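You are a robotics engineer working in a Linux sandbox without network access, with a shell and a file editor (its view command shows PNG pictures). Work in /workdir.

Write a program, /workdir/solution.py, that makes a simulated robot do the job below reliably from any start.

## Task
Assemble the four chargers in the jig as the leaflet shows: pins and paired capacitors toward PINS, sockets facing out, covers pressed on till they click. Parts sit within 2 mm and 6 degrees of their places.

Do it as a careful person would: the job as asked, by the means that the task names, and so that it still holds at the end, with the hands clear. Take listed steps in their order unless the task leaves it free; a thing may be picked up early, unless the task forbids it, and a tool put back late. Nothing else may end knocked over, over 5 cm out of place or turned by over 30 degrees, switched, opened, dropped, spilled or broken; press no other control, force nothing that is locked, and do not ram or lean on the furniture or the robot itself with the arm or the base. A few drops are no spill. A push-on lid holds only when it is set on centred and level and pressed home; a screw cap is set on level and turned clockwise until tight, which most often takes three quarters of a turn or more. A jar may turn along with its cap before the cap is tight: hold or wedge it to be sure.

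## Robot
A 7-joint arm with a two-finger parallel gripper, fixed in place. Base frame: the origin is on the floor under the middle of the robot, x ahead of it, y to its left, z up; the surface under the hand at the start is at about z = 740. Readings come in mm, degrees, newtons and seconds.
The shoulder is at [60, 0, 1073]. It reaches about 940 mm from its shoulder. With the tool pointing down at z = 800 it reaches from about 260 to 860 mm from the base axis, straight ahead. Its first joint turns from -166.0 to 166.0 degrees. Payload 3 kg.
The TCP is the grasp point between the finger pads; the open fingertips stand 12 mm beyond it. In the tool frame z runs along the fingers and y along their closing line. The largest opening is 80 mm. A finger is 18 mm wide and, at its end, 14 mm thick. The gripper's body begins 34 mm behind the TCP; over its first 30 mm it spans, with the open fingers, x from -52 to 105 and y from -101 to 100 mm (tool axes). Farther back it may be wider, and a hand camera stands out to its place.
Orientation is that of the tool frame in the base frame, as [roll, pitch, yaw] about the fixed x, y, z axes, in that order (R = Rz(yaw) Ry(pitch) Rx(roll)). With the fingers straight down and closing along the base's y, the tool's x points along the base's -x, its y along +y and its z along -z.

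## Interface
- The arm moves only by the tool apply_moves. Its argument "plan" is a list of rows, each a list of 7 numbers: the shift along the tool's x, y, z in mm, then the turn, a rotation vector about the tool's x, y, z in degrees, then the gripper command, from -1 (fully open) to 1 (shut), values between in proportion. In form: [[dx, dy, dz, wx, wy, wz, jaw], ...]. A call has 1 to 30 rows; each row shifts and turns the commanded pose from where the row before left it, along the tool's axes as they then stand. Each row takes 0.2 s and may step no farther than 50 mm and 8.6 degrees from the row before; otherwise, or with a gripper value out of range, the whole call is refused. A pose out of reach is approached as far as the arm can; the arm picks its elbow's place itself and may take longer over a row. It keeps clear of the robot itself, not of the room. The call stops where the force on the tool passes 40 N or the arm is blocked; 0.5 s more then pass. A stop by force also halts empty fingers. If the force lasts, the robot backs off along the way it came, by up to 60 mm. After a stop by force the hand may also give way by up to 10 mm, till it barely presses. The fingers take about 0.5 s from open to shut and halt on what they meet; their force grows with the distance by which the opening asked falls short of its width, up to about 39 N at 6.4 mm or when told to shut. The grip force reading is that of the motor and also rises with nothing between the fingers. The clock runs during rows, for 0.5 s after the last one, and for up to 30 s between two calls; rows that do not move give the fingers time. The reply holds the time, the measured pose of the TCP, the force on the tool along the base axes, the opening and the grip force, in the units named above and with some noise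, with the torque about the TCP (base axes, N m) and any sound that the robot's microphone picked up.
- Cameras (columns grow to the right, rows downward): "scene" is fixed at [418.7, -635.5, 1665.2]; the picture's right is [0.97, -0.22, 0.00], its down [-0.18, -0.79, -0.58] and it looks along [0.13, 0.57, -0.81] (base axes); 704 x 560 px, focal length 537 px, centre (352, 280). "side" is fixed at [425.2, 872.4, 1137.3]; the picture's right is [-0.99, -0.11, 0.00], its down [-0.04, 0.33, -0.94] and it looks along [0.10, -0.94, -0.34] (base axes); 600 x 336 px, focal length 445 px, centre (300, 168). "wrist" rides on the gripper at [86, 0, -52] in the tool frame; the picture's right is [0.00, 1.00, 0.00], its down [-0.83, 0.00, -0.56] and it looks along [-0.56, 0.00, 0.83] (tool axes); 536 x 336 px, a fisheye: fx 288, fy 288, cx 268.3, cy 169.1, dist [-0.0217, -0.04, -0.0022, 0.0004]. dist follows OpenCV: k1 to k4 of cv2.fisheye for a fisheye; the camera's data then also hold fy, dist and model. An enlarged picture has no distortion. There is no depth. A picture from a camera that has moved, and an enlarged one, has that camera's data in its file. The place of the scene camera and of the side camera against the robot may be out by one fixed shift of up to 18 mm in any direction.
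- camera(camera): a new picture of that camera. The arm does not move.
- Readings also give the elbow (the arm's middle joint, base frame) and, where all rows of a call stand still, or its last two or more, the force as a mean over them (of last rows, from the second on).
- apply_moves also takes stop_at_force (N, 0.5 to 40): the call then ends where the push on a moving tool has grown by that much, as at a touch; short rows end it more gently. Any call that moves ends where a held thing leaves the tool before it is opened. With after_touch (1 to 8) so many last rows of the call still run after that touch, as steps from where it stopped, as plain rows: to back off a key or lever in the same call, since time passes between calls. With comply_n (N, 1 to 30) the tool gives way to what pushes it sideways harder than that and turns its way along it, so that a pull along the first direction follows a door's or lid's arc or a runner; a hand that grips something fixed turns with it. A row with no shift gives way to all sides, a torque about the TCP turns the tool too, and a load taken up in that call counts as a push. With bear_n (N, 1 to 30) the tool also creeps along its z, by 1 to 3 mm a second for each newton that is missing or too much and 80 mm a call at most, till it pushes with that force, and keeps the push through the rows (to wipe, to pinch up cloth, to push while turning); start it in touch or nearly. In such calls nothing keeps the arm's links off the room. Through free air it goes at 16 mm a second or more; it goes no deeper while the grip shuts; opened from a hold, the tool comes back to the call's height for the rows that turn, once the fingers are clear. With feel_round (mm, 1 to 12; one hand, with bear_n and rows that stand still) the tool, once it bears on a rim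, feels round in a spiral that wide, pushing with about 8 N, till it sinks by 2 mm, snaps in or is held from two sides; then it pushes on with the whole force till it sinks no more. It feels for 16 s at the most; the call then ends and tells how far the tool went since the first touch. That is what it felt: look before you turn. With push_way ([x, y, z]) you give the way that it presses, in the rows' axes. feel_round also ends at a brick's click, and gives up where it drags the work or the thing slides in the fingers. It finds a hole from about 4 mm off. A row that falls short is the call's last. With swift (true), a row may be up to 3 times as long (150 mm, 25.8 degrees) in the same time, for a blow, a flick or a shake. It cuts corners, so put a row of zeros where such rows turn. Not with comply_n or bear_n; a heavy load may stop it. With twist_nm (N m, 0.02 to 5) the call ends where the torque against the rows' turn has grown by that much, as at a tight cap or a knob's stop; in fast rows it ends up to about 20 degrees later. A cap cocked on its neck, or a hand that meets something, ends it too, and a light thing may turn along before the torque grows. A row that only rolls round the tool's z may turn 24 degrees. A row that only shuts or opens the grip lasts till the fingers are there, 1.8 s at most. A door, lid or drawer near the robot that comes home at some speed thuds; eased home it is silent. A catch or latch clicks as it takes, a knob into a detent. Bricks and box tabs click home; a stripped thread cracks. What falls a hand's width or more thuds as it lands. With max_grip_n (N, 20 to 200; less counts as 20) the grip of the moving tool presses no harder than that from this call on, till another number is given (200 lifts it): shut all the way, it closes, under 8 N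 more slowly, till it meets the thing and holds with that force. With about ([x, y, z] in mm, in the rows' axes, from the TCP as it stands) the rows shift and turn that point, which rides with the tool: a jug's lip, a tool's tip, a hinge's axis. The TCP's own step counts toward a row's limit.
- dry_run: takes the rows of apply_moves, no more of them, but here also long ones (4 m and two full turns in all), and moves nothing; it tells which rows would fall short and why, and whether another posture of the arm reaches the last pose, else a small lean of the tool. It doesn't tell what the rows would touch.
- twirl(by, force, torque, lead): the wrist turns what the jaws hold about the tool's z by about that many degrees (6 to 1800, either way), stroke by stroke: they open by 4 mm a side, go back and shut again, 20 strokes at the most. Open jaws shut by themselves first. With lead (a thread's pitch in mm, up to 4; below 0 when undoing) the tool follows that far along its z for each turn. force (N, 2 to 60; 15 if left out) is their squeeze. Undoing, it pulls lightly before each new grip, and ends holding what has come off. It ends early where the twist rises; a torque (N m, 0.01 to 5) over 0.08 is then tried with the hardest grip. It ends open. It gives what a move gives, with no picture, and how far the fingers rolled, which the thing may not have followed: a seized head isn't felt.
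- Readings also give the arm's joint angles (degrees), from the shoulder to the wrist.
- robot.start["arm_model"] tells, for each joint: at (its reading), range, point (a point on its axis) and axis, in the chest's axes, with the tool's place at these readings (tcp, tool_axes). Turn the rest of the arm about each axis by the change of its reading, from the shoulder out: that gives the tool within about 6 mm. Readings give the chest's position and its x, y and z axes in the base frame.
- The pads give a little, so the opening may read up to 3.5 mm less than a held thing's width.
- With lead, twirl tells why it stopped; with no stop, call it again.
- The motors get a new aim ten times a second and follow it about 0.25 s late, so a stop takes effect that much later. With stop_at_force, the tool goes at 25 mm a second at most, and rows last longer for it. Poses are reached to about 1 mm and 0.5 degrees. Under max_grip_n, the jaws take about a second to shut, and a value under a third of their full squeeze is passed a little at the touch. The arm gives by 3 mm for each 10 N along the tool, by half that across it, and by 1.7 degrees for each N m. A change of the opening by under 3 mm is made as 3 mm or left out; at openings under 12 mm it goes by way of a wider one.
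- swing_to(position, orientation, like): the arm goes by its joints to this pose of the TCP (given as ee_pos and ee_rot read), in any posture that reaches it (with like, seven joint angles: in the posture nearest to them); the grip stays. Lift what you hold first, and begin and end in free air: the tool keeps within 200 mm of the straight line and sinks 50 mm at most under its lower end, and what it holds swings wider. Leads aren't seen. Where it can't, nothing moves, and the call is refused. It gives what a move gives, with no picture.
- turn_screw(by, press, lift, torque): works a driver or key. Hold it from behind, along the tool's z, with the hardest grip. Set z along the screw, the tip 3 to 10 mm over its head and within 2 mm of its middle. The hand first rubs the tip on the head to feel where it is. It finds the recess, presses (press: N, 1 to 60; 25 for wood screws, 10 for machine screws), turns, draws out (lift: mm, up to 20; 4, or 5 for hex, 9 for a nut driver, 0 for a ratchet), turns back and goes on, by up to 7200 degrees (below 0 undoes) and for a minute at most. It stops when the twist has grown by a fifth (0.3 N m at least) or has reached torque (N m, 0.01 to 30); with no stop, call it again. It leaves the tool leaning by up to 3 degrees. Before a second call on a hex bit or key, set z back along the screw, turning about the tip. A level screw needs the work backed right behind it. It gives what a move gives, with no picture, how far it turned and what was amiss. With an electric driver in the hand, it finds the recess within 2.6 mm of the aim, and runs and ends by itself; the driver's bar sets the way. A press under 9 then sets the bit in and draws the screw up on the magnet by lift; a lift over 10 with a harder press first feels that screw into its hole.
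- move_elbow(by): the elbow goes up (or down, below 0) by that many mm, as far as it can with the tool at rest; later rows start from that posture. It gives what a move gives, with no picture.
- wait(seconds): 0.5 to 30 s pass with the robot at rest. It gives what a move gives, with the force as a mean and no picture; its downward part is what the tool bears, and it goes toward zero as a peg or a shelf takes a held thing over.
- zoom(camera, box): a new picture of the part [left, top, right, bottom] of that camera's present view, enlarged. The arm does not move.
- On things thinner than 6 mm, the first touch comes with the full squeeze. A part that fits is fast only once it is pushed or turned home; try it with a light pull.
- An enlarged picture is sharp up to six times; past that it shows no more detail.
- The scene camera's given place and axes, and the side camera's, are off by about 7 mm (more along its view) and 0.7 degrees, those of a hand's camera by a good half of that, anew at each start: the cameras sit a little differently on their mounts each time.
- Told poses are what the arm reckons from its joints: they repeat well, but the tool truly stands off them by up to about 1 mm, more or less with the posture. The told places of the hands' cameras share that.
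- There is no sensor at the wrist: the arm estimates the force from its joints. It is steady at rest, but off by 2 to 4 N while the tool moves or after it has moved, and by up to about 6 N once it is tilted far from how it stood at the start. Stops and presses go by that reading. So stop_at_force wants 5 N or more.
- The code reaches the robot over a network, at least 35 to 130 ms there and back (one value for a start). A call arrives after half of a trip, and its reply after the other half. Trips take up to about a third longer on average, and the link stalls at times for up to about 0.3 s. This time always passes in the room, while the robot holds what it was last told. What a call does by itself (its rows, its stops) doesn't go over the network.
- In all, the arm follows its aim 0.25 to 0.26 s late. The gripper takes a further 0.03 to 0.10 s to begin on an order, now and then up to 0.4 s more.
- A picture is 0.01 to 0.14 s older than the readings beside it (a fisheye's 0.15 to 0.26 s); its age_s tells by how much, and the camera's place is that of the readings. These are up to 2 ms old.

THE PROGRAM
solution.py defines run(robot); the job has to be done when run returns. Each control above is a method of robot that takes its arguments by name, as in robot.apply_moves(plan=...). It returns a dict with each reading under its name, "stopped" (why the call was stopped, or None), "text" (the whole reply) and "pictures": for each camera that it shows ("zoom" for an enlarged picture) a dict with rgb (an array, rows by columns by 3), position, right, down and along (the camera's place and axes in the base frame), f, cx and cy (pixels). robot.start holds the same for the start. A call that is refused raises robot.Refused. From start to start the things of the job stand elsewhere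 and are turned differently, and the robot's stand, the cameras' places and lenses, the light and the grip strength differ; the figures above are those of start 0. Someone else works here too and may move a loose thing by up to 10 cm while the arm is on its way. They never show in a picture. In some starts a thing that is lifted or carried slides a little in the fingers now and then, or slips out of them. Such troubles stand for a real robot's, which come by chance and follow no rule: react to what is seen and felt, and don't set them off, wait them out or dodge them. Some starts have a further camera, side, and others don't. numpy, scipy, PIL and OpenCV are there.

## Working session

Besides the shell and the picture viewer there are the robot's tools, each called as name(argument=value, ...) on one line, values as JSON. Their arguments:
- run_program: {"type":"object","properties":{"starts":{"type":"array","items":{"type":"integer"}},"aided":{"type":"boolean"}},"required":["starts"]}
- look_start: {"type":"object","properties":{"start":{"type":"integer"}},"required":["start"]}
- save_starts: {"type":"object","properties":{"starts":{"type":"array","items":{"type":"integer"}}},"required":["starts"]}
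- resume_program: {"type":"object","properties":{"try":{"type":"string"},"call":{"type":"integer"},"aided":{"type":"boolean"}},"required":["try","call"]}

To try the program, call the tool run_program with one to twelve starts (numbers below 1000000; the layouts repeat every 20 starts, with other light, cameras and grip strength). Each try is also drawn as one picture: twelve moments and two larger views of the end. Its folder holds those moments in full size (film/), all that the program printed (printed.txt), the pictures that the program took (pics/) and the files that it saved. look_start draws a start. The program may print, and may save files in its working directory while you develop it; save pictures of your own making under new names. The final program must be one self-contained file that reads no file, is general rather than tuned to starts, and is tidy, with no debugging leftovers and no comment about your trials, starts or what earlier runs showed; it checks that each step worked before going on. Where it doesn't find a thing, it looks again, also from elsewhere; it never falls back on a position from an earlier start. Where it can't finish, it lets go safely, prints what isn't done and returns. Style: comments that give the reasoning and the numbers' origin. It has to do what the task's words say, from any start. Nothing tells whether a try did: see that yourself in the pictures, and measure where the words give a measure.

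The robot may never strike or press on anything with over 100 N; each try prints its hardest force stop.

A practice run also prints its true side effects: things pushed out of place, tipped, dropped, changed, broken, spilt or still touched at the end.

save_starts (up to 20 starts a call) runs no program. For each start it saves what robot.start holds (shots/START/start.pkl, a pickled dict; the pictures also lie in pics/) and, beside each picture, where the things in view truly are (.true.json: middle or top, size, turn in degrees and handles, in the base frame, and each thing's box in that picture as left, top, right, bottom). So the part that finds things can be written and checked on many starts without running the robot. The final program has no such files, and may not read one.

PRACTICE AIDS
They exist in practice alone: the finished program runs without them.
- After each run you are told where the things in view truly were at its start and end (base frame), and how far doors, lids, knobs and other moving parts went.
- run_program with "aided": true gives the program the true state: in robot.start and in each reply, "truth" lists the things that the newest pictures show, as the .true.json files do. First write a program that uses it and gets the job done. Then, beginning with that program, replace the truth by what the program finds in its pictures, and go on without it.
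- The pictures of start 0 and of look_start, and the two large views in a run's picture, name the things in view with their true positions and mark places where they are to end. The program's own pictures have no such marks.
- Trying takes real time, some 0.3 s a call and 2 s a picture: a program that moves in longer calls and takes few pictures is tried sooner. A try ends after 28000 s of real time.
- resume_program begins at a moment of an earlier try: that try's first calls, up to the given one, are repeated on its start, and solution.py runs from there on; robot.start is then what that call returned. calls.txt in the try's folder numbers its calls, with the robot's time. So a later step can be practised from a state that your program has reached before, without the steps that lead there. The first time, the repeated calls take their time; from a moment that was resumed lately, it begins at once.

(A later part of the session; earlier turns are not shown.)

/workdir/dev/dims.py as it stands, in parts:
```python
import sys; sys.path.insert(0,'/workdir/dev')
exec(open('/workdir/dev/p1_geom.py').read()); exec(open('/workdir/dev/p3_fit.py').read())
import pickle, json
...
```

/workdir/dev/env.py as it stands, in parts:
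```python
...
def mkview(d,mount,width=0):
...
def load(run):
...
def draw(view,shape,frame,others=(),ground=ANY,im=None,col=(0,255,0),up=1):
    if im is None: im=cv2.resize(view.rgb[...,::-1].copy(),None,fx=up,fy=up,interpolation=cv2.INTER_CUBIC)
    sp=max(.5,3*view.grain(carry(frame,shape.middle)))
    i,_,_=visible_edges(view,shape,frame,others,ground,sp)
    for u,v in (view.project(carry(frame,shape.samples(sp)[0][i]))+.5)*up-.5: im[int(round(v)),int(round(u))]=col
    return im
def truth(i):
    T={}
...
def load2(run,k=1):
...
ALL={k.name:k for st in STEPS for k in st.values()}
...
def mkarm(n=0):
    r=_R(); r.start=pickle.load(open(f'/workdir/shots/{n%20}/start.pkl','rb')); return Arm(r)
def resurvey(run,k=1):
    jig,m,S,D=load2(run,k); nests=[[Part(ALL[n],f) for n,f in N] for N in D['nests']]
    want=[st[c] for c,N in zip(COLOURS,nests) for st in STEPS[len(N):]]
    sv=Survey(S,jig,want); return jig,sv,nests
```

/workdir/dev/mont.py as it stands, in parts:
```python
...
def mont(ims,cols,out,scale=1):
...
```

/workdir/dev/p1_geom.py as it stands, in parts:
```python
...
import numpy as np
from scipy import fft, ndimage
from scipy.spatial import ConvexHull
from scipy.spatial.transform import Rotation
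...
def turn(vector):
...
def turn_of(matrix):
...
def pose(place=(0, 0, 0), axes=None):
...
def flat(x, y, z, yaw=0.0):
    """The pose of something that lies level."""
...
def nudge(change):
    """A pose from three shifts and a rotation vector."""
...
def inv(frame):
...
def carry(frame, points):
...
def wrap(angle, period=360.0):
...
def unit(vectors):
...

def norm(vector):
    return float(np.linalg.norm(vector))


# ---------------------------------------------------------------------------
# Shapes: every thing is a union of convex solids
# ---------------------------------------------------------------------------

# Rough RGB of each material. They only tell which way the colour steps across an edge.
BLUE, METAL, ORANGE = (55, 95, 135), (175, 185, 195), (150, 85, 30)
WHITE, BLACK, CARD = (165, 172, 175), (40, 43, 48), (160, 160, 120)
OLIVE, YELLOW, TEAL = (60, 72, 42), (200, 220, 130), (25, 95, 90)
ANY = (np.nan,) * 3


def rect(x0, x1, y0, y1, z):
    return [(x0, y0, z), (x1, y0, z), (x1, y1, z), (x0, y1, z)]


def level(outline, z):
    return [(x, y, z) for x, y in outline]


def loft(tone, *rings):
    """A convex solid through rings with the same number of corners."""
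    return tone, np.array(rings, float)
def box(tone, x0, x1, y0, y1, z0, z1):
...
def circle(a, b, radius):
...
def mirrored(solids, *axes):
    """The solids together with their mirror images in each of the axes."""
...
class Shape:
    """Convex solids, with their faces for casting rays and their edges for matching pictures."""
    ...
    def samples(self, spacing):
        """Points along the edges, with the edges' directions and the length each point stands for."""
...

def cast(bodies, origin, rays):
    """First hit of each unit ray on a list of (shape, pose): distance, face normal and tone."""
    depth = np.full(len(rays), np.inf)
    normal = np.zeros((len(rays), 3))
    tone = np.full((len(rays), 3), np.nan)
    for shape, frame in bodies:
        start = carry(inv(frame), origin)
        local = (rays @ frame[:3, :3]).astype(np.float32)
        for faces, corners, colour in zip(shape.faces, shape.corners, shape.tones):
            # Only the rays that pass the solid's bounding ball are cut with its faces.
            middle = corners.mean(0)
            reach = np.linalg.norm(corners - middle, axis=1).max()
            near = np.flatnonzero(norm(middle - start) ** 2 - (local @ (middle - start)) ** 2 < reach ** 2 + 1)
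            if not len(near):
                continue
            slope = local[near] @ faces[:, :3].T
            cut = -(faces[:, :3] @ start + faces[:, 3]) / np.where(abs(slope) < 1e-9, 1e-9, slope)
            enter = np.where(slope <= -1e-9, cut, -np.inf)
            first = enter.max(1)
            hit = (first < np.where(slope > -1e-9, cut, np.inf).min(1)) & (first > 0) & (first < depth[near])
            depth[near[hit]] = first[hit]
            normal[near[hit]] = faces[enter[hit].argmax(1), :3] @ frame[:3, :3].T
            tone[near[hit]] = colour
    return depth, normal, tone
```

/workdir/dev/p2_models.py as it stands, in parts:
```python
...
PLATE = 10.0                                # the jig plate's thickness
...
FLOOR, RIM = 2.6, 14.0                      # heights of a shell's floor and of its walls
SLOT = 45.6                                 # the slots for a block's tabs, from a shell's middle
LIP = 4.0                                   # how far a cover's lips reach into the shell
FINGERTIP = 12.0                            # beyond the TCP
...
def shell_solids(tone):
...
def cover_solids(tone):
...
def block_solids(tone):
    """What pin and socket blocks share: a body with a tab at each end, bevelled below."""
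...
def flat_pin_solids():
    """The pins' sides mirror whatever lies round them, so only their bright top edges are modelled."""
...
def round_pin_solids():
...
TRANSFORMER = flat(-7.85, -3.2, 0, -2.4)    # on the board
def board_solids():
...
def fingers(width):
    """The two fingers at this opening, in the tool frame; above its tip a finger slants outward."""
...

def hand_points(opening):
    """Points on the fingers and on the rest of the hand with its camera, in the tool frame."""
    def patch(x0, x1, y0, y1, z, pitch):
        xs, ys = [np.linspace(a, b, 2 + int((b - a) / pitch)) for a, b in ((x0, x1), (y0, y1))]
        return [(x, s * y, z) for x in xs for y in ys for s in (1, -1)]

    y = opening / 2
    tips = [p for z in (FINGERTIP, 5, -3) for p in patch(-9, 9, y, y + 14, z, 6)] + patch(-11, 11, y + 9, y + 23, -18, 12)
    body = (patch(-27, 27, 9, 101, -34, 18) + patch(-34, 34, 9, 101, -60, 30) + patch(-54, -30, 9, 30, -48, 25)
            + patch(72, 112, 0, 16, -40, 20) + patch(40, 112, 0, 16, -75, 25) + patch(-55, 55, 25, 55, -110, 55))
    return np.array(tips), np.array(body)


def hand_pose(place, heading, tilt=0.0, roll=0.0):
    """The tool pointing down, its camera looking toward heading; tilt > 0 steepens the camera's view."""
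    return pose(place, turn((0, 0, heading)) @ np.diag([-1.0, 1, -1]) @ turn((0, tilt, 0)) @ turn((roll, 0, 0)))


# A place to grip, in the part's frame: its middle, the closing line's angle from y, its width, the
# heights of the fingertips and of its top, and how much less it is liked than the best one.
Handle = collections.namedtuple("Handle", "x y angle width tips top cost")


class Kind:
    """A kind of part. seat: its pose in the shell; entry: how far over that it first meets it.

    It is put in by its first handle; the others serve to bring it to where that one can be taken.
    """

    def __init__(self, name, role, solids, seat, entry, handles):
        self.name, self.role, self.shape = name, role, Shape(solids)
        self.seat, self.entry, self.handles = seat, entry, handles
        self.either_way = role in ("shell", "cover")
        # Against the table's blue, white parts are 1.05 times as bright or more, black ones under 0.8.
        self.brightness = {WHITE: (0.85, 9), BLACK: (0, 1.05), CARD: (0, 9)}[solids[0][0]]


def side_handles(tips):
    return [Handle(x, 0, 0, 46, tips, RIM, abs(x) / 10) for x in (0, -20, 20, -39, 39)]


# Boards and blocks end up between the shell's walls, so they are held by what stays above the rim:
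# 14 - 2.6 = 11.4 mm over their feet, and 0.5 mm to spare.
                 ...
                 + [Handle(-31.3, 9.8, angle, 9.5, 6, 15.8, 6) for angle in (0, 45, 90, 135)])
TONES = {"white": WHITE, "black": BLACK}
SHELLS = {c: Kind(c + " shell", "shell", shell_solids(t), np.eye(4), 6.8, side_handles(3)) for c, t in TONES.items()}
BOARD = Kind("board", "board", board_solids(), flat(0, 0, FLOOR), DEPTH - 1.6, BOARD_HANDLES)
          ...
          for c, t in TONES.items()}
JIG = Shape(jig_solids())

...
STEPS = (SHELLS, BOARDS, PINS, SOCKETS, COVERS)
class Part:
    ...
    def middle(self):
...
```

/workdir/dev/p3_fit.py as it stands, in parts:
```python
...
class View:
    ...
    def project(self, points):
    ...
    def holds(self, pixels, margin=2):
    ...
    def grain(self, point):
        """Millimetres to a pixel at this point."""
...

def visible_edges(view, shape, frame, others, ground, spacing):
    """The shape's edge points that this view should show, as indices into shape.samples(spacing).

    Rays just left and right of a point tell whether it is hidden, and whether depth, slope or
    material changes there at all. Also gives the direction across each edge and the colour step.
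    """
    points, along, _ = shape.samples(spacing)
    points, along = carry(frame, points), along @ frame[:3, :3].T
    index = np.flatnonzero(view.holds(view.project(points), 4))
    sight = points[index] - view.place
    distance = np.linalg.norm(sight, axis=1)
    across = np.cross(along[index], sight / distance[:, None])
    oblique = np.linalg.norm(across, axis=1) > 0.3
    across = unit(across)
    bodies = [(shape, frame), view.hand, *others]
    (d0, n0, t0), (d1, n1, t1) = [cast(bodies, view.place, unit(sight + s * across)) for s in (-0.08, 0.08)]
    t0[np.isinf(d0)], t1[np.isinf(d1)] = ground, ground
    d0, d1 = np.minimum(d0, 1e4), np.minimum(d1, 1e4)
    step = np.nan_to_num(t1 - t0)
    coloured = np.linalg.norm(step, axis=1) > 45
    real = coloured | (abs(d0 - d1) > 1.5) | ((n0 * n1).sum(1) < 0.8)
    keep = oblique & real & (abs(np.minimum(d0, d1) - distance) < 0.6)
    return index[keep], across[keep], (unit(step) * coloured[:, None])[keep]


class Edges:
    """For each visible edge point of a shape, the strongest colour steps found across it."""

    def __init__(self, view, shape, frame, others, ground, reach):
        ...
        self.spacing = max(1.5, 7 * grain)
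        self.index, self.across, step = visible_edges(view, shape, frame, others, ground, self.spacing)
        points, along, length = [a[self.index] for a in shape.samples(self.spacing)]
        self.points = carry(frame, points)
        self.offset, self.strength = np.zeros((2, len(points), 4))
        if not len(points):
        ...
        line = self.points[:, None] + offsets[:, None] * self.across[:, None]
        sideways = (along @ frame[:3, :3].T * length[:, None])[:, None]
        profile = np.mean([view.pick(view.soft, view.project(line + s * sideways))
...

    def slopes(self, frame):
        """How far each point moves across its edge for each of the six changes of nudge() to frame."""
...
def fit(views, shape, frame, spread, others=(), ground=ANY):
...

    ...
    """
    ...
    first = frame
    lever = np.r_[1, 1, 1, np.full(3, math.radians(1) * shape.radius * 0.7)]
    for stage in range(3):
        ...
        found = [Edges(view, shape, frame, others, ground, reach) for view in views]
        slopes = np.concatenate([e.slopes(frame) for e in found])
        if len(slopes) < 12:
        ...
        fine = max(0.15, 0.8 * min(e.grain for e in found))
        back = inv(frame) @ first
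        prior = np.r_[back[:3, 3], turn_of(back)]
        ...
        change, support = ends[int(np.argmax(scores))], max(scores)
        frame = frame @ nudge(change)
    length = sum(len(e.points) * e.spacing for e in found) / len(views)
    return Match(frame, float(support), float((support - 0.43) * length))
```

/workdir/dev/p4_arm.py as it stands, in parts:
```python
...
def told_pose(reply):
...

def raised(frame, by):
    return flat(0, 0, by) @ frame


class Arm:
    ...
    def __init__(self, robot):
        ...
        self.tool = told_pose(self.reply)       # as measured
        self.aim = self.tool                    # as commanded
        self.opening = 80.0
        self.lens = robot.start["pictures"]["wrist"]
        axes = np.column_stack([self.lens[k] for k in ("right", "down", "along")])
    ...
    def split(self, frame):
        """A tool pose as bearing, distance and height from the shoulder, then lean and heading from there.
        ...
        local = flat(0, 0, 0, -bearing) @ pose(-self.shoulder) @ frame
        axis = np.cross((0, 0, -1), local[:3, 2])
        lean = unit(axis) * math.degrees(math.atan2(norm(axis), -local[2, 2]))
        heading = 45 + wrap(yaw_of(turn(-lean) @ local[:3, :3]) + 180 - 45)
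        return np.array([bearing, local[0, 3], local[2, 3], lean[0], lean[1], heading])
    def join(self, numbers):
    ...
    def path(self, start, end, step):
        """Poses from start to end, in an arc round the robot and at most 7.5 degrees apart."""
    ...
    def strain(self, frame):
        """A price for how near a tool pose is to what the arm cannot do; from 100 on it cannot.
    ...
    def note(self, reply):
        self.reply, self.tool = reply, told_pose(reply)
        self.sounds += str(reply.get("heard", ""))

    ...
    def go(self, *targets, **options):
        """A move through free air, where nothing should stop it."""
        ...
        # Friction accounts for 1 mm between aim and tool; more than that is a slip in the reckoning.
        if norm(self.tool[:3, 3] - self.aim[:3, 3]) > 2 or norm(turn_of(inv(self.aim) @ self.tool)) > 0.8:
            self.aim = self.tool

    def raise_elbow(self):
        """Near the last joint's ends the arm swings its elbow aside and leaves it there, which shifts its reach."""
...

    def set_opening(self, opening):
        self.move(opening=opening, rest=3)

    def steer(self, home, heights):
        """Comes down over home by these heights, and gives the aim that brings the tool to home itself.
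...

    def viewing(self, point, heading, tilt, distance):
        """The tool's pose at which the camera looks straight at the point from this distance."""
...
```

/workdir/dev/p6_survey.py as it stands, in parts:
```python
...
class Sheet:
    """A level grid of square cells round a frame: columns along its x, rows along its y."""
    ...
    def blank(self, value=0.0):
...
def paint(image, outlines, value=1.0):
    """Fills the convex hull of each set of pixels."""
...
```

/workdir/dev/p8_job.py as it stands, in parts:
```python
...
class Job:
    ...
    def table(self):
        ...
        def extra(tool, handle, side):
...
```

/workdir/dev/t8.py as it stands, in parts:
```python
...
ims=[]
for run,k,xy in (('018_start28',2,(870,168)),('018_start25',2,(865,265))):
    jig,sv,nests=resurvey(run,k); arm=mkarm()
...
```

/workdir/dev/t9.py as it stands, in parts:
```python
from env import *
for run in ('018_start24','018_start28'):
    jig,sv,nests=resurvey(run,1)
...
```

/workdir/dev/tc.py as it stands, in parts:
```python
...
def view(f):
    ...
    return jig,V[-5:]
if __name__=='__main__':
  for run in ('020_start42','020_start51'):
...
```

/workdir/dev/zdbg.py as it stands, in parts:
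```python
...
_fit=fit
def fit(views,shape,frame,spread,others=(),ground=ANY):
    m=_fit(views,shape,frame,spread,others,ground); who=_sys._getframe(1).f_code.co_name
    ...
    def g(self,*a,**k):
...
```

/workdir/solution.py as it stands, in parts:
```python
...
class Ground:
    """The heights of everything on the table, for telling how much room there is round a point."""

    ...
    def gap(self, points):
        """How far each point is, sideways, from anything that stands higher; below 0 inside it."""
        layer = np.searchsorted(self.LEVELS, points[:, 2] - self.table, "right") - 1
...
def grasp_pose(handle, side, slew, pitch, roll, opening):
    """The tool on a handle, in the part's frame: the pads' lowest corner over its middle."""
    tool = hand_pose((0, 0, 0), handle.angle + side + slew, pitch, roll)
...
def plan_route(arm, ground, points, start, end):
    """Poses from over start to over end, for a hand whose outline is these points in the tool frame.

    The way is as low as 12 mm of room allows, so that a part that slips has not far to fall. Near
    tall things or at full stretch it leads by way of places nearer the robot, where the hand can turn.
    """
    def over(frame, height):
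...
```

```bash
cd /workdir/dev; mkdir -p old; cp p*.py zdbg.py old/; python3 -c "import numpy,scipy,cv2;print(numpy.__version__,scipy.__version__,cv2.__version__)"; python3 - <<'E'
def sub(f,old,new):
    s=open(f).read(); assert s.count(old)==1,(f,old,s.count(old)); open(f,'w').write(s.replace(old,new))
def between(f,a,b,new):
    s=open(f).read(); i=s.index(a); j=s.index(b,i) if b else len(s); open(f,'w').write(s[:i]+new+s[j:])

# ---- geometry
sub('p1_geom.py','from scipy import fft, ndimage\n','from numpy.lib.stride_tricks import sliding_window_view\nfrom scipy import fft, ndimage, sparse\n')
sub('p1_geom.py','''def norm(vector):
    return float(np.linalg.norm(vector))
''','''def norm(vector):
    return float(np.linalg.norm(vector))


def raised(frame, by):
    return flat(0, 0, by) @ frame


def apart(a, b):
    """The angle between two poses' axes."""
    return math.degrees(math.acos(np.clip(((a[:3, :3] * b[:3, :3]).sum() - 1) / 2, -1, 1)))


def swing(a, b):
    """The shortest turn from one direction to another, as a rotation vector."""
    axis = np.cross(a, b)
    return unit(axis) * math.degrees(math.atan2(norm(axis), np.dot(a, b)))


def directions(step):
    """Unit vectors spread evenly over the sphere, about step degrees apart, from straight up on."""
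    count = int(4 * math.pi / math.radians(step) ** 2)
    z, around = 1 - 2 * np.arange(count) / count, np.arange(count) * math.pi * (3 - math.sqrt(5))
    return np.column_stack([np.sqrt(1 - z * z) * np.cos(around), np.sqrt(1 - z * z) * np.sin(around), z])
''')
sub('p1_geom.py','''

def cast(bodies, origin, rays):''','''

def skin(solids):
    """Points all over these solids, at most 1 mm apart."""
    points = [np.zeros((0, 3))]
    for _, rings in solids:
        corners = rings.reshape(-1, 3)
        for triangle in corners[ConvexHull(corners).simplices]:
            sides = np.linalg.norm(np.roll(triangle, 1, 0) - np.roll(triangle, 2, 0), axis=1)
            a, b, c = np.roll(triangle, -sides.argmax(), 0)
            s, t = np.meshgrid(*[np.linspace(0, 1, 2 + int(norm(end - a))) for end in (b, c)])
            inside = s + t < 1.001
            points.append(a + np.outer(s[inside], b - a) + np.outer(t[inside], c - a))
    return np.vstack(points)


def cast(bodies, origin, rays):''')

# ---- models
between('p2_models.py','def hand_points(opening):','TONES = {','''def patch(x0, x1, y0, y1, z, pitch):
    """Points on a rectangle and on its mirror image in y."""
    xs, ys = [np.linspace(a, b, 2 + int((b - a) / pitch)) for a, b in ((x0, x1), (y0, y1))]
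    return [(x, side * y, z) for x in xs for y in ys for side in (1, -1)]


# Points on the shut fingers, and on the rest of the hand with its camera, in the tool frame.
FINGERS = np.array([p for z in (FINGERTIP, 5, -3) for p in patch(-9, 9, 0.01, 14, z, 6)] + patch(-11, 11, 9, 23, -18, 12))
HAND = np.array(patch(-27, 27, 9, 101, -34, 18) + patch(-34, 34, 9, 101, -60, 30) + patch(-54, -30, 9, 30, -48, 25)
                + patch(72, 112, 0, 16, -40, 20) + patch(40, 112, 0, 16, -75, 25) + patch(-55, 55, 25, 55, -110, 55))


def finger_points(opening):
    """FINGERS at an opening, or at each of an array of openings."""
    return FINGERS + np.multiply.outer(np.divide(opening, 2), np.sign(FINGERS) * (0, 1, 0))


def hand_pose(place, heading, pitch=0.0, roll=0.0):
    """The tool pointing down, its camera looking toward heading; pitch > 0 lifts the camera."""
    return pose(place, turn((0, 0, heading)) @ np.diag([-1.0, 1, -1]) @ turn((roll, 0, 0)) @ turn((0, pitch, 0)))


# Where a part is held to be put in, the jaws shutting along its y: the middle of the grip, its
# width, and the heights of the fingertips and of the top of what they hold.
Handle = collections.namedtuple("Handle", "x y width tips top")

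UP = np.array([0.0, 0.0, 1.0])


class Kind:
    """A kind of part.

    seat: its pose in the shell; entry: how far over that it first meets it. clutter: solids that
    are in the fingers' way but neither serve as a grip nor show as edges.
    """

    def __init__(self, name, role, solids, seat, entry, handle, clutter=()):
        self.name, self.role, self.shape = name, role, Shape(solids)
        self.seat, self.entry, self.handle = seat, entry, handle
        self.skin, self.clutter = skin(solids), skin(clutter)
        self.either_way = role in ("shell", "cover")
        # Blocks can tumble when they fall; the flat parts at most come to lean on something.
        self.tumbles = role in ("pins", "socket")
        # Which of its directions is up in each way that it can be laid down: upright, or on a flat face.
        self.rests = np.array([UP, (1, 0, 0), (-1, 0, 0)][:{"pins": 2, "socket": 3}.get(role, 1)])
        # Against the table's blue, white parts are 1.05 times as bright or more, black ones under 0.8.
        self.brightness = {WHITE: (0.85, 9), BLACK: (0, 1.05), CARD: (0, 9)}[solids[0][0]]


# Boards and blocks end up between the shell's walls, so they are held by what stays above the rim:
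# 14 - 2.6 = 11.4 mm over their feet, and 0.5 mm to spare.
DEPTH = RIM - FLOOR
BY_ENDS = Handle(0, 0, 34, DEPTH + 0.5, 18.7)
BY_TRANSFORMER = Handle(*TRANSFORMER[:2, 3], 17.8, DEPTH + 0.5, 17.4)
''')
between('p2_models.py','SHELLS = {','JIG = Shape','''SHELLS = {colour: Kind(colour + " shell", "shell", shell_solids(tone), np.eye(4), 6.8, Handle(0, 0, 46, 3, RIM))
          for colour, tone in TONES.items()}
BOARDS = dict.fromkeys(TONES, Kind("board", "board", board_solids(), flat(0, 0, FLOOR), DEPTH - 1.6, BY_TRANSFORMER,
                                   [box(ANY, -37, 37, -18, 18, 2.9, 5.5)]))
PINS = {"white": Kind("flat pin block", "pins", flat_pin_solids(), flat(SLOT, 0, FLOOR), DEPTH, BY_ENDS,
                      mirrored([box(ANY, 6, 22.2, 5.6, 7.1, 6.5, 13)], 1)),
        "black": Kind("round pin block", "pins", round_pin_solids(), flat(SLOT, 0, FLOOR), DEPTH, BY_ENDS)}
SOCKETS = {colour: Kind(colour + " socket block", "socket", block_solids(tone), flat(-SLOT, 0, FLOOR), DEPTH, BY_ENDS)
           for colour, tone in TONES.items()}
# A cover's lips pass the tops of the blocks, 21.3 mm up, 11.3 mm before it is home.
COVERS = {colour: Kind(colour + " cover", "cover", cover_solids(tone), flat(0, 0, RIM - LIP), 11.3,
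                       Handle(0, 0, 46, LIP + 1.5, RIM)) for colour, tone in TONES.items()}
''')

# ---- fit
between('p3_fit.py','def visible_edges(','class Edges:','''def visible_edges(eye, points, along, bodies, ground):
    """Which of these edge points show from the eye, the direction across each, and its colour step.

    Rays just left and right of a point tell whether it is hidden, and whether depth, slope or
    material changes there at all.
    """
    sight = points - eye
    distance = np.linalg.norm(sight, axis=1)
    across = np.cross(along, sight / distance[:, None])
    oblique = np.linalg.norm(across, axis=1) > 0.3
    across = unit(across)
    (d0, n0, t0), (d1, n1, t1) = [cast(bodies, eye, unit(sight + s * across)) for s in (-0.08, 0.08)]
    t0[np.isinf(d0)], t1[np.isinf(d1)] = ground, ground
    d0, d1 = np.minimum(d0, 1e4), np.minimum(d1, 1e4)
    step = np.nan_to_num(t1 - t0)
    coloured = np.linalg.norm(step, axis=1) > 45
    real = coloured | (abs(d0 - d1) > 1.5) | ((n0 * n1).sum(1) < 0.8)
    return oblique & real & (abs(np.minimum(d0, d1) - distance) < 0.6), across, unit(step) * coloured[:, None]


''')
between('p3_fit.py','        self.index, self.across, step = visible_edges','        self.offset, self.strength = np.zeros','''        points, along, length = shape.samples(self.spacing)
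        points, along = carry(frame, points), along @ frame[:3, :3].T
        inside = view.holds(view.project(points), 4)
        points, along, length = points[inside], along[inside], length[inside]
        shown, across, step = visible_edges(view.place, points, along, [(shape, frame), view.hand, *others], ground)
        points, along, length, step = points[shown], along[shown], length[shown], step[shown]
        self.points, self.across = points, across[shown]
''')
sub('p3_fit.py',"sideways = (along @ frame[:3, :3].T * length[:, None])[:, None]","sideways = (along * length[:, None])[:, None]")
between('p3_fit.py','def fit(views',"    lever = np.r_",'''def fit(views, shape, frame, spread, others=(), ground=ANY, pivot=None):
    """The pose near frame at which the shape's edges lie best on the pictures' edges.

    spread: how far off frame may be, along and about the axes of pivot, or else its own.
    """
    spread = np.array(spread, float)
    first = pivot = frame if pivot is None else pivot
    riding = inv(pivot) @ frame
''')
sub('p3_fit.py',"[e.slopes(frame) for e in found]","[e.slopes(pivot) for e in found]")
sub('p3_fit.py',"back = inv(frame) @ first","back = inv(pivot) @ first")
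sub('p3_fit.py',"        frame = frame @ nudge(change)\n","        pivot = pivot @ nudge(change)\n        frame = pivot @ riding\n")

# ---- arm
sub('p4_arm.py','''def raised(frame, by):
    return flat(0, 0, by) @ frame
''','''def backed(tool, by):
    """The tool drawn back along its fingers."""
    return tool @ flat(0, 0, -by)
''')
sub('p4_arm.py','''        axis = np.cross((0, 0, -1), local[:3, 2])
        lean = unit(axis) * math.degrees(math.atan2(norm(axis), -local[2, 2]))
''','''        lean = swing(-UP, local[:3, 2])
''')
between('p4_arm.py','    def raise_elbow','    def set_opening','')
between('p4_arm.py','    def steer(','            twist =','''    def steer(self, home, way, heights):
        """Comes in to way(home, height) for these heights, and gives the aim that brings the tool to home itself.

        Friction in the joints leaves the tool up to 1 mm off its aim. Taking out 0.6 of that at each
        height closes in on the line without hunting round it.
        """
        aim = home
        for height in heights:
            self.go(way(aim, height), step=15, rest=1)
            shift = way(home, height)[:3, 3] - self.tool[:3, 3]
''')
sub('p4_arm.py',"norm(turn_of(inv(self.aim) @ self.tool)) > 0.8","apart(self.aim, self.tool) > 0.8")
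sub('p4_arm.py',"        self.reply, self.tool = reply, told_pose(reply)\n","        self.reply, self.came_from, self.tool = reply, self.tool, told_pose(reply)\n")
sub('p4_arm.py',"        self.aim = self.tool                    # as commanded\n","        self.aim = self.tool                    # as commanded\n        self.came_from = self.tool              # before the last call\n")
s=open('p4_arm.py').read().replace('heading, tilt','heading, pitch'); open('p4_arm.py','w').write(s)
E
cat > p7_plan.py <<'E'
# ---------------------------------------------------------------------------
# Room to move in, and grasps. Choices are weighed by prices; from 100 on a choice is out.
# ---------------------------------------------------------------------------

class Ground:
    """The heights of everything on the table, for telling how much room there is round a point."""

    LEVELS = np.array([0.5, 4, 7, 10.5, 13, 15, 17, 19.5, 22, 24.5, 28, 32, 35, 40, 45, 50, 55, 60, 70, 80, 95,
                       110, 124, 150, 180, 220])

    def __init__(self, sheet, bodies, fixtures=0):
        self.sheet = sheet
        self.table = sheet.frame[2, 3]
        solids = [carry(frame, corners) for shape, frame in bodies for corners in shape.corners]
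        heights = sheet.blank()
        for corners in sorted(solids, key=lambda c: c[:, 2].max()):
            paint(heights, [sheet.cells(corners)], corners[:, 2].max() - self.table)
        self.heights = heights = np.maximum(heights, fixtures)

        def distance(inside):
            return cv2.distanceTransform(inside.astype(np.uint8), cv2.DIST_L2, 5).clip(0, 200) * sheet.cell

        self.gaps = np.array([distance(heights <= level) - distance(heights > level) for level in self.LEVELS])

    def gap(self, points):
        """How far each point is, sideways, from anything that stands higher; below 0 inside it."""
        layer = np.searchsorted(self.LEVELS, points[..., 2] - self.table, "right") - 1
        cells = self.sheet.cells(points)
        gaps = ndimage.map_coordinates(self.gaps, [layer, cells[..., 1], cells[..., 0]], order=1, mode="nearest")
        return np.where(layer < 0, -30, gaps)

    def crowding(self, tool, opening, shifts=np.zeros(3)):
        """A price for too little room, at this pose or for each shift of it along its own axes.

        The fingers feel their way, so 3 mm are enough round them; the rest of the hand wants 8 mm
        round it and 6 under it.
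        """
        shifts = shifts[..., None, :]
        fingers_gap = self.gap(carry(tool, finger_points(opening) + shifts)).min(-1)
        hand_gap = self.gap(carry(raised(tool, -6), HAND + shifts)).min(-1)
        return np.interp(fingers_gap, (-6, 0, 1, 3), (100, 25, 8, 0)) + np.interp(hand_gap, (-3, 0, 8), (100, 25, 0))


Grasp = collections.namedtuple("Grasp", "price tool opening width")

RESTING = 12.0      # the price of setting a part down once more to take it anew
SPARES = (7, 3.5)   # room between each open finger and the part: ample, or where space is short


def handle_grasp(handle, side, pitch):
    """The tool on a handle, in the part's frame: the pads' lowest corner over its middle."""
    tool = hand_pose((0, 0, 0), side, pitch)
    corner = carry(tool, (-9 * pitch / 25, 0, FINGERTIP))
    lowest = carry(tool, FINGERS)[:, 2].min()
    return pose((handle.x - corner[0], handle.y - corner[1], handle.tips - lowest)) @ tool


def pinches(part, tool):
    """Where the pads would hold a part firmly, for a tool that is shifted from this pose at its middle.

    Gives the shifts along the tool's axes, the widths held, and prices.
    """
    cell, kind = 1.5, part.kind
    frame = inv(tool) @ part.frame
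    surface, clutter = carry(frame, kind.skin), carry(frame, kind.clutter)
    low, high = surface.min(0), surface.max(0)
    # A pad covers x from -9 to 9 and z from -9 to 12. A window of 15 x 17 cells is 1.5 mm larger all
    # round, and its core as much smaller: what the pad may meet, and what it is sure to meet.
    corner = low[::2] - (12, 22)
    size = ((high - low)[::2] / cell).astype(int) + 32
    # The fingertips go from 3 mm into the part on, but stop before it meets the hand, 46 mm behind them.
    i, k = np.mgrid[0:size[0] - 28:2, 1:min(size[1] - 28, 26)].reshape(2, -1)

    def windows(points, side):
        relief = np.full(size, -99, np.float32)
        np.maximum.at(relief, tuple(((points[:, ::2] - corner) / cell).round().astype(int).T), side * points[:, 1])
        return sliding_window_view(relief, (15, 17))[i, k]

    def span(touching):
        return touching.argmax(1), touching.shape[1] - 1 - touching[:, ::-1].argmax(1)

    faces, spans, price = [], [], 0
    for side in (1, -1):
        around = windows(surface, side)
        core = around[:, 2:-2, 2:-2]
        face = core.max((1, 2))
        touch = core > face[:, None, None] - 1          # the pads give by 1 mm and more
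        # A part that rises on beyond the core would meet the pad's edge with a slope, and be squeezed out.
        rise = np.maximum(around, windows(clutter, side)).max((1, 2)) - face
        price = (price + np.interp(rise, (0.3, 1.2, 2), (0, 3, 100))
                 + np.interp(touch.sum((1, 2)) * cell ** 2, (8, 15, 40, 80), (100, 6, 1.5, 0)))
        faces.append(face)
        spans.append(np.array([span(touch.any(2)), span(touch.any(1))]))
    width = faces[0] + faces[1]
    # Contacts that do not face each other turn the part, unless friction holds it: safe to 20 degrees.
    offset = np.maximum(0, np.maximum(spans[0][:, 0] - spans[1][:, 1], spans[1][:, 0] - spans[0][:, 1]))
    skew = np.degrees(np.arctan2(np.hypot(*offset) * cell, width))
    shifts = np.column_stack([corner[0] + (i + 7) * cell, (faces[0] - faces[1]) / 2, corner[1] + (k + 7) * cell])
    lever = np.linalg.norm(((shifts + (0, 0, 6)) @ tool[:3, :3].T)[:, :2], axis=1)
    price += np.interp(skew, (0, 10, 20, 30), (0, 3, 12, 100)) + lever / 10
    good = (price < 40) & (width > 7) & (width < 70)
    return shifts[good], width[good], price[good]


# How the hand can lean to set a part down: at -20 degrees of pitch its camera nears the table.
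LEANS = [(pitch, roll) for pitch in range(-20, 45, 4) for roll in (0, -5, 5, -10, 10)]
LEAN_UPS = np.array([hand_pose((0, 0, 0), 0, *lean)[2, :3] for lean in LEANS])


def layings(kind, frame, width, shifts=np.zeros(3)):
    """Prices of setting a part down, by each of LEANS and each of its rests.

    frame is its pose in the tool's; with shifts of the tool there is a table for each. A block that
    is let go within 24 degrees of a rest falls into it, as it takes 34 to tip it over.
    """
    tilt = np.degrees(np.arccos(np.clip(LEAN_UPS @ frame[:3, :3] @ kind.rests.T, -1, 1)))
    price = (np.interp(tilt, (0, 24, 30), (0, kind.shape.radius / 4, 100)) + 2 * RESTING * (kind.rests @ UP < 1)
             + (np.abs(LEANS) @ (0.05, 0.2))[:, None])
    # Fingertips that reach lower than the part leave it that far to fall.
    lowest = (carry(frame, np.vstack(kind.shape.corners)) @ LEAN_UPS.T).min(0)
    tips = (shifts @ LEAN_UPS.T + (FINGERS @ LEAN_UPS.T).min(0)
            - np.multiply.outer(width / 2 + 4, abs(LEAN_UPS[:, 1])))
    return price + np.interp(lowest - tips, (-1, 3, 12), (0, 3, 30))[..., None]


@functools.lru_cache(maxsize=None)
def hand_turns():
    """Orientations of the hand to try for a pinch, with their prices, cheapest first."""
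    ways = itertools.product(np.arange(0, 360, 7.5), range(-24, 49, 6), (0, -6, 6, -12, 12, -18, 18, -26, 26))
    return sorted(((0.1 * abs(pitch) + 0.3 * abs(roll), hand_pose((0, 0, 0), heading, pitch, roll))
                   for heading, pitch, roll in ways), key=lambda way: way[0])


def plan_grasp(arm, ground, part, extra, limit=100):
    """The cheapest grasp under the limit, or None; extra(tool) adds to the price.

    The part's handle comes first. Where the hand has no room or reach for that, or the part does not
    stand upright, any firm pinch will do from which it can be set down in a better way.
    """
    kind, handle = part.kind, part.kind.handle
    best = Grasp(limit, None, 0, 0)
    for side, pitch, spare in itertools.product((0, 180), range(-12, 13, 4), SPARES):
        # Pitch leaves the pads flat on the part, but lifts one corner; 4.5 mm must stay in their grip.
        if handle.top - handle.tips >= 4.5 + abs(pitch) / 10:
            tool, opening = part.frame @ handle_grasp(handle, side, pitch), handle.width + 2 * spare
            price = (0.12 * abs(pitch) + (SPARES[0] - spare) / 2 + extra(tool) + arm.strain(tool)
                     + ground.crowding(tool, opening))
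            if price < best.price:
                best = Grasp(price, tool, opening, handle.width)
    square = flat(*part.middle, math.degrees(math.atan2(-part.frame[0, 1], part.frame[1, 1])))
    for cost, turned in hand_turns():
        if RESTING + cost >= best.price:
            break
        tool = square @ turned
        cost += RESTING + extra(tool)
        inward = -0.7 * kind.shape.radius * unit((part.middle - arm.shoulder) * (1, 1, 0))
        if cost + min(arm.strain(tool), arm.strain(pose(inward) @ tool)) >= best.price:
            continue
        shifts, widths, prices = pinches(part, tool)
        prices += cost + layings(kind, inv(tool) @ part.frame, widths, shifts).min((1, 2), initial=100)
        for spare in SPARES:
            n = np.flatnonzero(prices < best.price)
            openings = np.minimum(widths[n] + 2 * spare + 2, 80)
            # The fingers come in along their own axis, so they also want room 15 mm short of the grip.
            totals = prices[n] + (SPARES[0] - spare) / 2 + np.maximum(
                *[ground.crowding(backed(tool, by), openings, shifts[n]) for by in (0, 15)])
            for m in np.argsort(totals)[:8]:
                there = tool @ pose(shifts[n[m]])
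                if totals[m] < best.price and totals[m] + arm.strain(there) < best.price:
                    best = Grasp(totals[m] + arm.strain(there), there, openings[m], widths[n[m]])
    return best if best.tool is not None else None


def lowest_point(kind, frame):
    return carry(frame, np.vstack(kind.shape.corners))[:, 2].min()


def plan_place(arm, ground, top, held):
    """Where on the table to let go of the held part: the tool's pose, and the part's once it has settled.

    There has to be room both for this grip and for the next one.
    """
    kind, sheet = held.kind, ground.sheet
    prices = layings(kind, held.frame, arm.width)
    lean, rest = np.unravel_index(prices.argmin(), prices.shape)
    # All poses are first worked out for a place at the origin.
    tool = hand_pose((0, 0, 0), 0, *LEANS[lean])
    lying = tool @ held.frame
    tips = carry(tool, finger_points(arm.width + 8))[:, 2].min() - 1.5
    tool = pose(-carry(lying, kind.shape.middle) * (1, 1, 0) - UP * min(tips, lowest_point(kind, lying))) @ tool
    lying = pose(axes=turn(swing(lying[:3, :3] @ kind.rests[rest], UP)) @ lying[:3, :3])
    lying = pose(-carry(lying, kind.shape.middle) * (1, 1, 0) - UP * lowest_point(kind, lying)) @ lying
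    if rest == 0:
        retakes = [lying @ handle_grasp(kind.handle, side, 0) for side in (0, 180)]
    else:
        # A block on its face is righted by fingers that point toward its foot at the steepest pitch.
        retakes = [hand_pose((0, 0, 18), math.degrees(math.atan2(lying[1, 2], lying[0, 2])), 44)]

    room = np.minimum(ground.gaps[0], cv2.distanceTransform(top.astype(np.uint8), cv2.DIST_L2, 5) * sheet.cell)
    spots = []
    for row, column in itertools.product(range(0, room.shape[0], 8), range(0, room.shape[1], 8)):
        spot = sheet.place((column, row))
        # 30 mm round the part let the fingers down; it is kept off the ends of the arm's reach.
        spots.append((np.interp(room[row, column] - kind.shape.radius, (0, 15, 30), (200, 15, 0))
                      + np.interp(norm(spot[:2] - arm.shoulder[:2]), (280, 380, 660, 760), (100, 0, 0, 100))
                      + norm(spot[:2] - arm.tool[:2, 3]) / 100, spot))
    best = (np.inf, None)
    for cost, spot in sorted(spots, key=lambda s: s[0])[:150]:
        for place in [flat(*spot, yaw) for yaw in range(0, 360, 20) if cost < best[0]]:
            price = (cost + arm.strain(place @ tool) + ground.crowding(place @ tool, arm.width + 8)
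                     + abs(arm.split(place @ tool)[5] - arm.split(arm.tool)[5]) / 100
                     + min(arm.strain(place @ r) + ground.crowding(place @ r, kind.handle.width + 14) for r in retakes))
            if price < best[0]:
                best = price, place
    return best[1] @ tool, best[1] @ lying


def plan_route(arm, ground, points, start, end):
    """Poses from over start to over end, for a hand whose outline is these points in the tool frame.

    The way is as low as 12 mm of room allows, so that a part that slips has not far to fall. Near
    tall things or at full stretch it leads by way of places nearer the robot, where the hand can turn.
    """
    def over(frame, height):
        return raised(frame, max(0, ground.table + height - carry(frame, points)[:, 2].min()))

    def drawn_in(frame, distance, lean, height):
        numbers = arm.split(frame)
        numbers[1] = min(numbers[1], distance)
        numbers[3:5] *= lean
        return over(arm.join(numbers), height)

    best = (np.inf, None)
    ways = itertools.product((33, 48, 62, 90, 140, 200), (900, 720, 640, 540), (1, 0))
    for cost, height, distance, lean in sorted((h / 15 + (900 - d) / 150 + 1 - l, h, d, l) for h, d, l in ways):
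        if cost >= best[0]:
            break
        route = [over(start, height), drawn_in(start, distance, lean, height),
                 drawn_in(end, distance, lean, height), over(end, height)]
        poses = [p for a, b in zip(route, route[1:]) for p in arm.path(a, b, 15)]
        room = np.array([ground.gap(carry(raised(p, -12), points)).min() for p in poses])
        cost += np.interp(room, (-20, 0, 12), (100, 10, 0)).sum() / 3 + max(map(arm.strain, poses))
        if cost < best[0]:
            best = cost, route
    return best[1]


E
python3 - <<'E'
s=open('/workdir/dev/env.py').read()
old=s[s.index("    sp=max(.5,3*view.grain"):s.index("    return im\ndef truth")]
s=s.replace(old,'''    p,a,_=shape.samples(max(.5,3*view.grain(carry(frame,shape.middle)))); p,a=carry(frame,p),a@frame[:3,:3].T
    ok=view.holds(view.project(p),4); p,a=p[ok],a[ok]
    for u,v in (view.project(p[visible_edges(view.place,p,a,[(shape,frame),view.hand,*others],ground)[0]])+.5)*up-.5: im[int(round(v)),int(round(u))]=col
''')
s=s.replace("def resurvey(run,k=1):\n","def resurvey(run,k=1):\n")
open('/workdir/dev/env.py','w').write(s)
E
cat > tp.py <<'E'
from env import *
def getsv(run):
    f=f'/workdir/dev/cache/{run}.pkl'
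    if not os.path.exists(f):
        jig,sv,nests=resurvey(run,1); pickle.dump((jig,sv.fixtures,sv.top,[(p.kind.name,p.frame) for p in sv.parts]),open(f,'wb'))
    jig,fx,top,P=pickle.load(open(f,'rb'))
    return jig,Sheet(jig@flat(0,0,-PLATE),(-330,-700),(480,700),2.0),fx,top,[Part(ALL[n],f) for n,f in P]
def lean(T):
    u=T[2,:3]; return 'pitch %.0f roll %.0f'%(math.degrees(math.atan2(u[0],-u[2])),math.degrees(math.asin(u[1])))
RUNS=['016_start0','018_start24','018_start25','018_start28']+[f'020_start{n}' for n in (41,43,46,47,49,50,52)]
if __name__=='__main__':
  os.makedirs('/workdir/dev/cache',exist_ok=True); arm=mkarm()
  for run in sys.argv[1:] or RUNS:
    jig,sheet,fx,top,parts=getsv(run); order=[k for st in STEPS for k in st.values()]
    parts.sort(key=lambda p:order.index(p.kind))
    for n,p in enumerate(parts):
        G=Ground(sheet,[(JIG,jig)]+[q.body for q in parts[n+1:]],fx); t=time.time(); g=plan_grasp(arm,G,p,lambda T:0); t=time.time()-t
        if g is None: print(run[-2:],p.kind.name,p.middle[:2].round(),'NONE')
        elif g.price>8:
            r=inv(p.frame)@g.tool
            print(run[-2:],p.kind.name,p.middle[:2].round(),'price %.0f'%g.price,'at',r[:3,3].round(),'line %.0f'%wrap(math.degrees(math.atan2(-r[0,1],r[1,1])),180),lean(g.tool),'w %.0f/%.0f strain %.0f crowd %.0f %.0fs'%(g.width,g.opening,arm.strain(g.tool),G.crowding(g.tool,g.opening),t))
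E
mkdir -p cache; python3 tp.py
```

```text
2.3.5 1.16.1 4.12.0
t0 board [ 751. -443.] price 20 at [-7. -7. 21.] line 67 pitch -12 roll 0 w 66/80 strain 2 crowd 2 18s
t0 white socket block [839. 178.] price 19 at [ 2. -1. 21.] line 90 pitch 0 roll -12 w 14/30 strain 0 crowd 0 11s
t0 black socket block [ 807. -157.] price 12 at [-0. -1. 20.] line -90 pitch 0 roll 0 w 13/29 strain 0 crowd 0 0s
t0 black cover [ 812. -260.] price 17 at [-16.   1.  17.] line -0 pitch 0 roll -6 w 47/63 strain 0 crowd 0 19s
24 white shell [402.  39.] price 9 at [ 2.  0. 17.] line 0 pitch 12 roll -0 w 46/60 strain 8 crowd 0 0s
24 board [ 745. -543.] price 30 at [33.  4. 24.] line 45 pitch 24 roll 0 w 9/25 strain 3 crowd 0 11s
24 black socket block [849. 135.] price 35 at [ 3. 20. 20.] line 75 pitch -12 roll -6 w 15/31 strain 3 crowd 5 41s
25 round pin block [808. -56.] price 15 at [ 9. -1. 22.] line -90 pitch -12 roll 0 w 31/47 strain 0 crowd 0 5s
25 round pin block [864. 267.] price 35 at [ 19. -17.  16.] line -75 pitch 48 roll 0 w 50/66 strain 8 crowd 0 19s
28 round pin block [869. 170.] price 49 at [19. -2. 20.] line -67 pitch -18 roll -6 w 57/73 strain 10 crowd 9 27s
28 black socket block [ 824. -324.] price 17 at [  0. -10.  24.] line -90 pitch -24 roll 0 w 13/29 strain 0 crowd 0 2s
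28 white cover [ 403. -125.] price 9 at [-2. -0. 19.] line 0 pitch 12 roll -0 w 46/60 strain 7 crowd 0 0s
41 round pin block [827. 148.] price 20 at [18.  4. 15.] line 67 pitch -12 roll 0 w 56/72 strain 0 crowd 0 13s
41 black socket block [769. 257.] price 15 at [ 1.  0. 13.] line 22 pitch -6 roll 0 w 38/54 strain 0 crowd 0 5s
43 flat pin block [ 844. -252.] price 25 at [12. -0. 21.] line 0 pitch 48 roll 0 w 34/50 strain 2 crowd 0 12s
46 board [ 823. -256.] price 16 at [ 8. -6. 23.] line 90 pitch -12 roll 0 w 48/64 strain 0 crowd 0 7s
46 round pin block [742. 394.] price 17 at [18. 15. 15.] line 83 pitch 0 roll 0 w 50/66 strain 0 crowd 0 7s
47 board [855. 211.] price 17 at [-11.  -3.  22.] line 0 pitch -12 roll 0 w 18/34 strain 2 crowd 0 7s
47 black socket block [537. 719.] price 23 at [ 3.  2. 17.] line 30 pitch 30 roll 0 w 36/52 strain 4 crowd 0 4s
47 black cover [807. 393.] price 16 at [-5.  0. 19.] line 0 pitch 24 roll 0 w 46/62 strain 0 crowd 0 5s
49 board [ 725. -444.] price 11 at [-9. -3. 25.] line 0 pitch -8 roll -0 w 18/32 strain 10 crowd 0 0s
49 black socket block [886. 172.] price 42 at [  3. -14.  26.] line -83 pitch -24 roll 18 w 15/31 strain 1 crowd 7 23s
50 black socket block [887. 247.] price 45 at [ -5. -11.  25.] line 90 pitch 0 roll -26 w 14/30 strain 4 crowd 0 12s
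52 flat pin block [ 848. -343.] price 44 at [ 7. -4. 17.] line -30 pitch 48 roll 0 w 36/52 strain 17 crowd 0 10s
52 round pin block [ 800. -148.] price 9 at [ 0. -0. 24.] line 0 pitch 0 roll 0 w 34/48 strain 0 crowd 9 0s
```

```bash
cd /workdir/dev; cat > tv.py <<'E'
from tp import *
from meas import grid
def show(run,xy,g=None):
    jig,sheet,fx,top,parts=getsv(run); _,m,S,D=load2(run,1); p=min(parts,key=lambda p:norm(p.middle[:2]-xy))
    c=carry(inv(jig),p.middle); T=jig@flat(0,0,-PLATE); res=.9
    a,b=np.meshgrid(np.arange(c[0]+150,c[0]-120,-res),np.arange(c[1]+150,c[1]-150,-res),indexing='ij'); P=carry(T,np.stack([a,b,a*0],-1))
    v=min([v for v in S if v.holds(v.project(p.middle),60)],key=lambda v:norm(v.place[:2]-p.middle[:2]-(20,0)))
    im=cv2.remap(v.rgb[...,::-1].copy(),v.project(P).astype(np.float32),None,cv2.INTER_LINEAR)
    H=cv2.remap(fx,sheet.cells(P).astype(np.float32),None,cv2.INTER_NEAREST)
    for lv,col in ((1,(0,255,0)),(46,(0,255,255)),(100,(0,0,255))): im[cv2.Canny((H>lv).astype(np.uint8)*255,60,100)>0]=col
    if g is not None:
        for q in carry(inv(T)@g.tool,np.vstack([finger_points(g.opening),HAND])): cv2.circle(im,(int((c[1]+150-q[1])/res),int((c[0]+150-q[0])/res)),1,(255,0,255),-1)
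    return im
if __name__=='__main__':
    mont([show(*a) for a in (('018_start24',(745,-543)),('018_start24',(849,135)),('018_start25',(864,267)),('018_start28',(869,170)),('020_start43',(844,-252)),('020_start49',(886,172)),('020_start50',(887,247)),('020_start52',(848,-343)),('016_start0',(751,-443)))],3,'/workdir/pics/a.png')
E
python3 tv.py
```

```text
(no output)
```

View /workdir/pics/a.png

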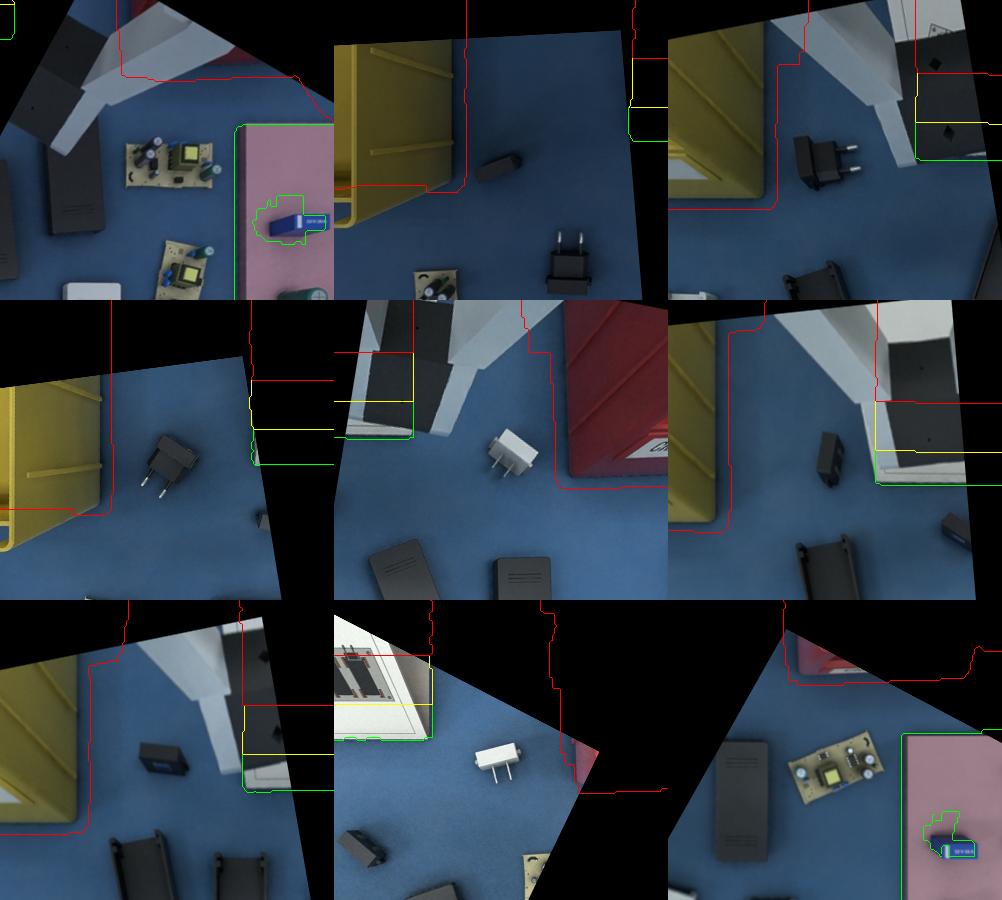

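```bash
cd /workdir/dev; python3 - <<'E'
from env import *
D=pickle.load(open('/workdir/runs/018_start24/drop2.pkl','rb')); V=[mkview(d,D['mount']) for d in D['survey']]
print(D['kind'],D['at'][:3,3],[(v.rgb.shape,round(v.grain(np.r_[D['at'][:2,3],750]),2)) for v in V])
fs=sorted(glob.glob('/workdir/runs/018_start25/f*_inspect.jpg')); print(len(fs))
mont(fs[4:8],2,'/workdir/pics/a.png',.8)
E
```

```text
board [604.49 -39.86 786.68] [((536, 536, 3), np.float64(0.51)), ((536, 536, 3), np.float64(0.51)), ((536, 536, 3), np.float64(0.51)), ((536, 536, 3), np.float64(0.51)), ((536, 536, 3), np.float64(0.41))]
24
```

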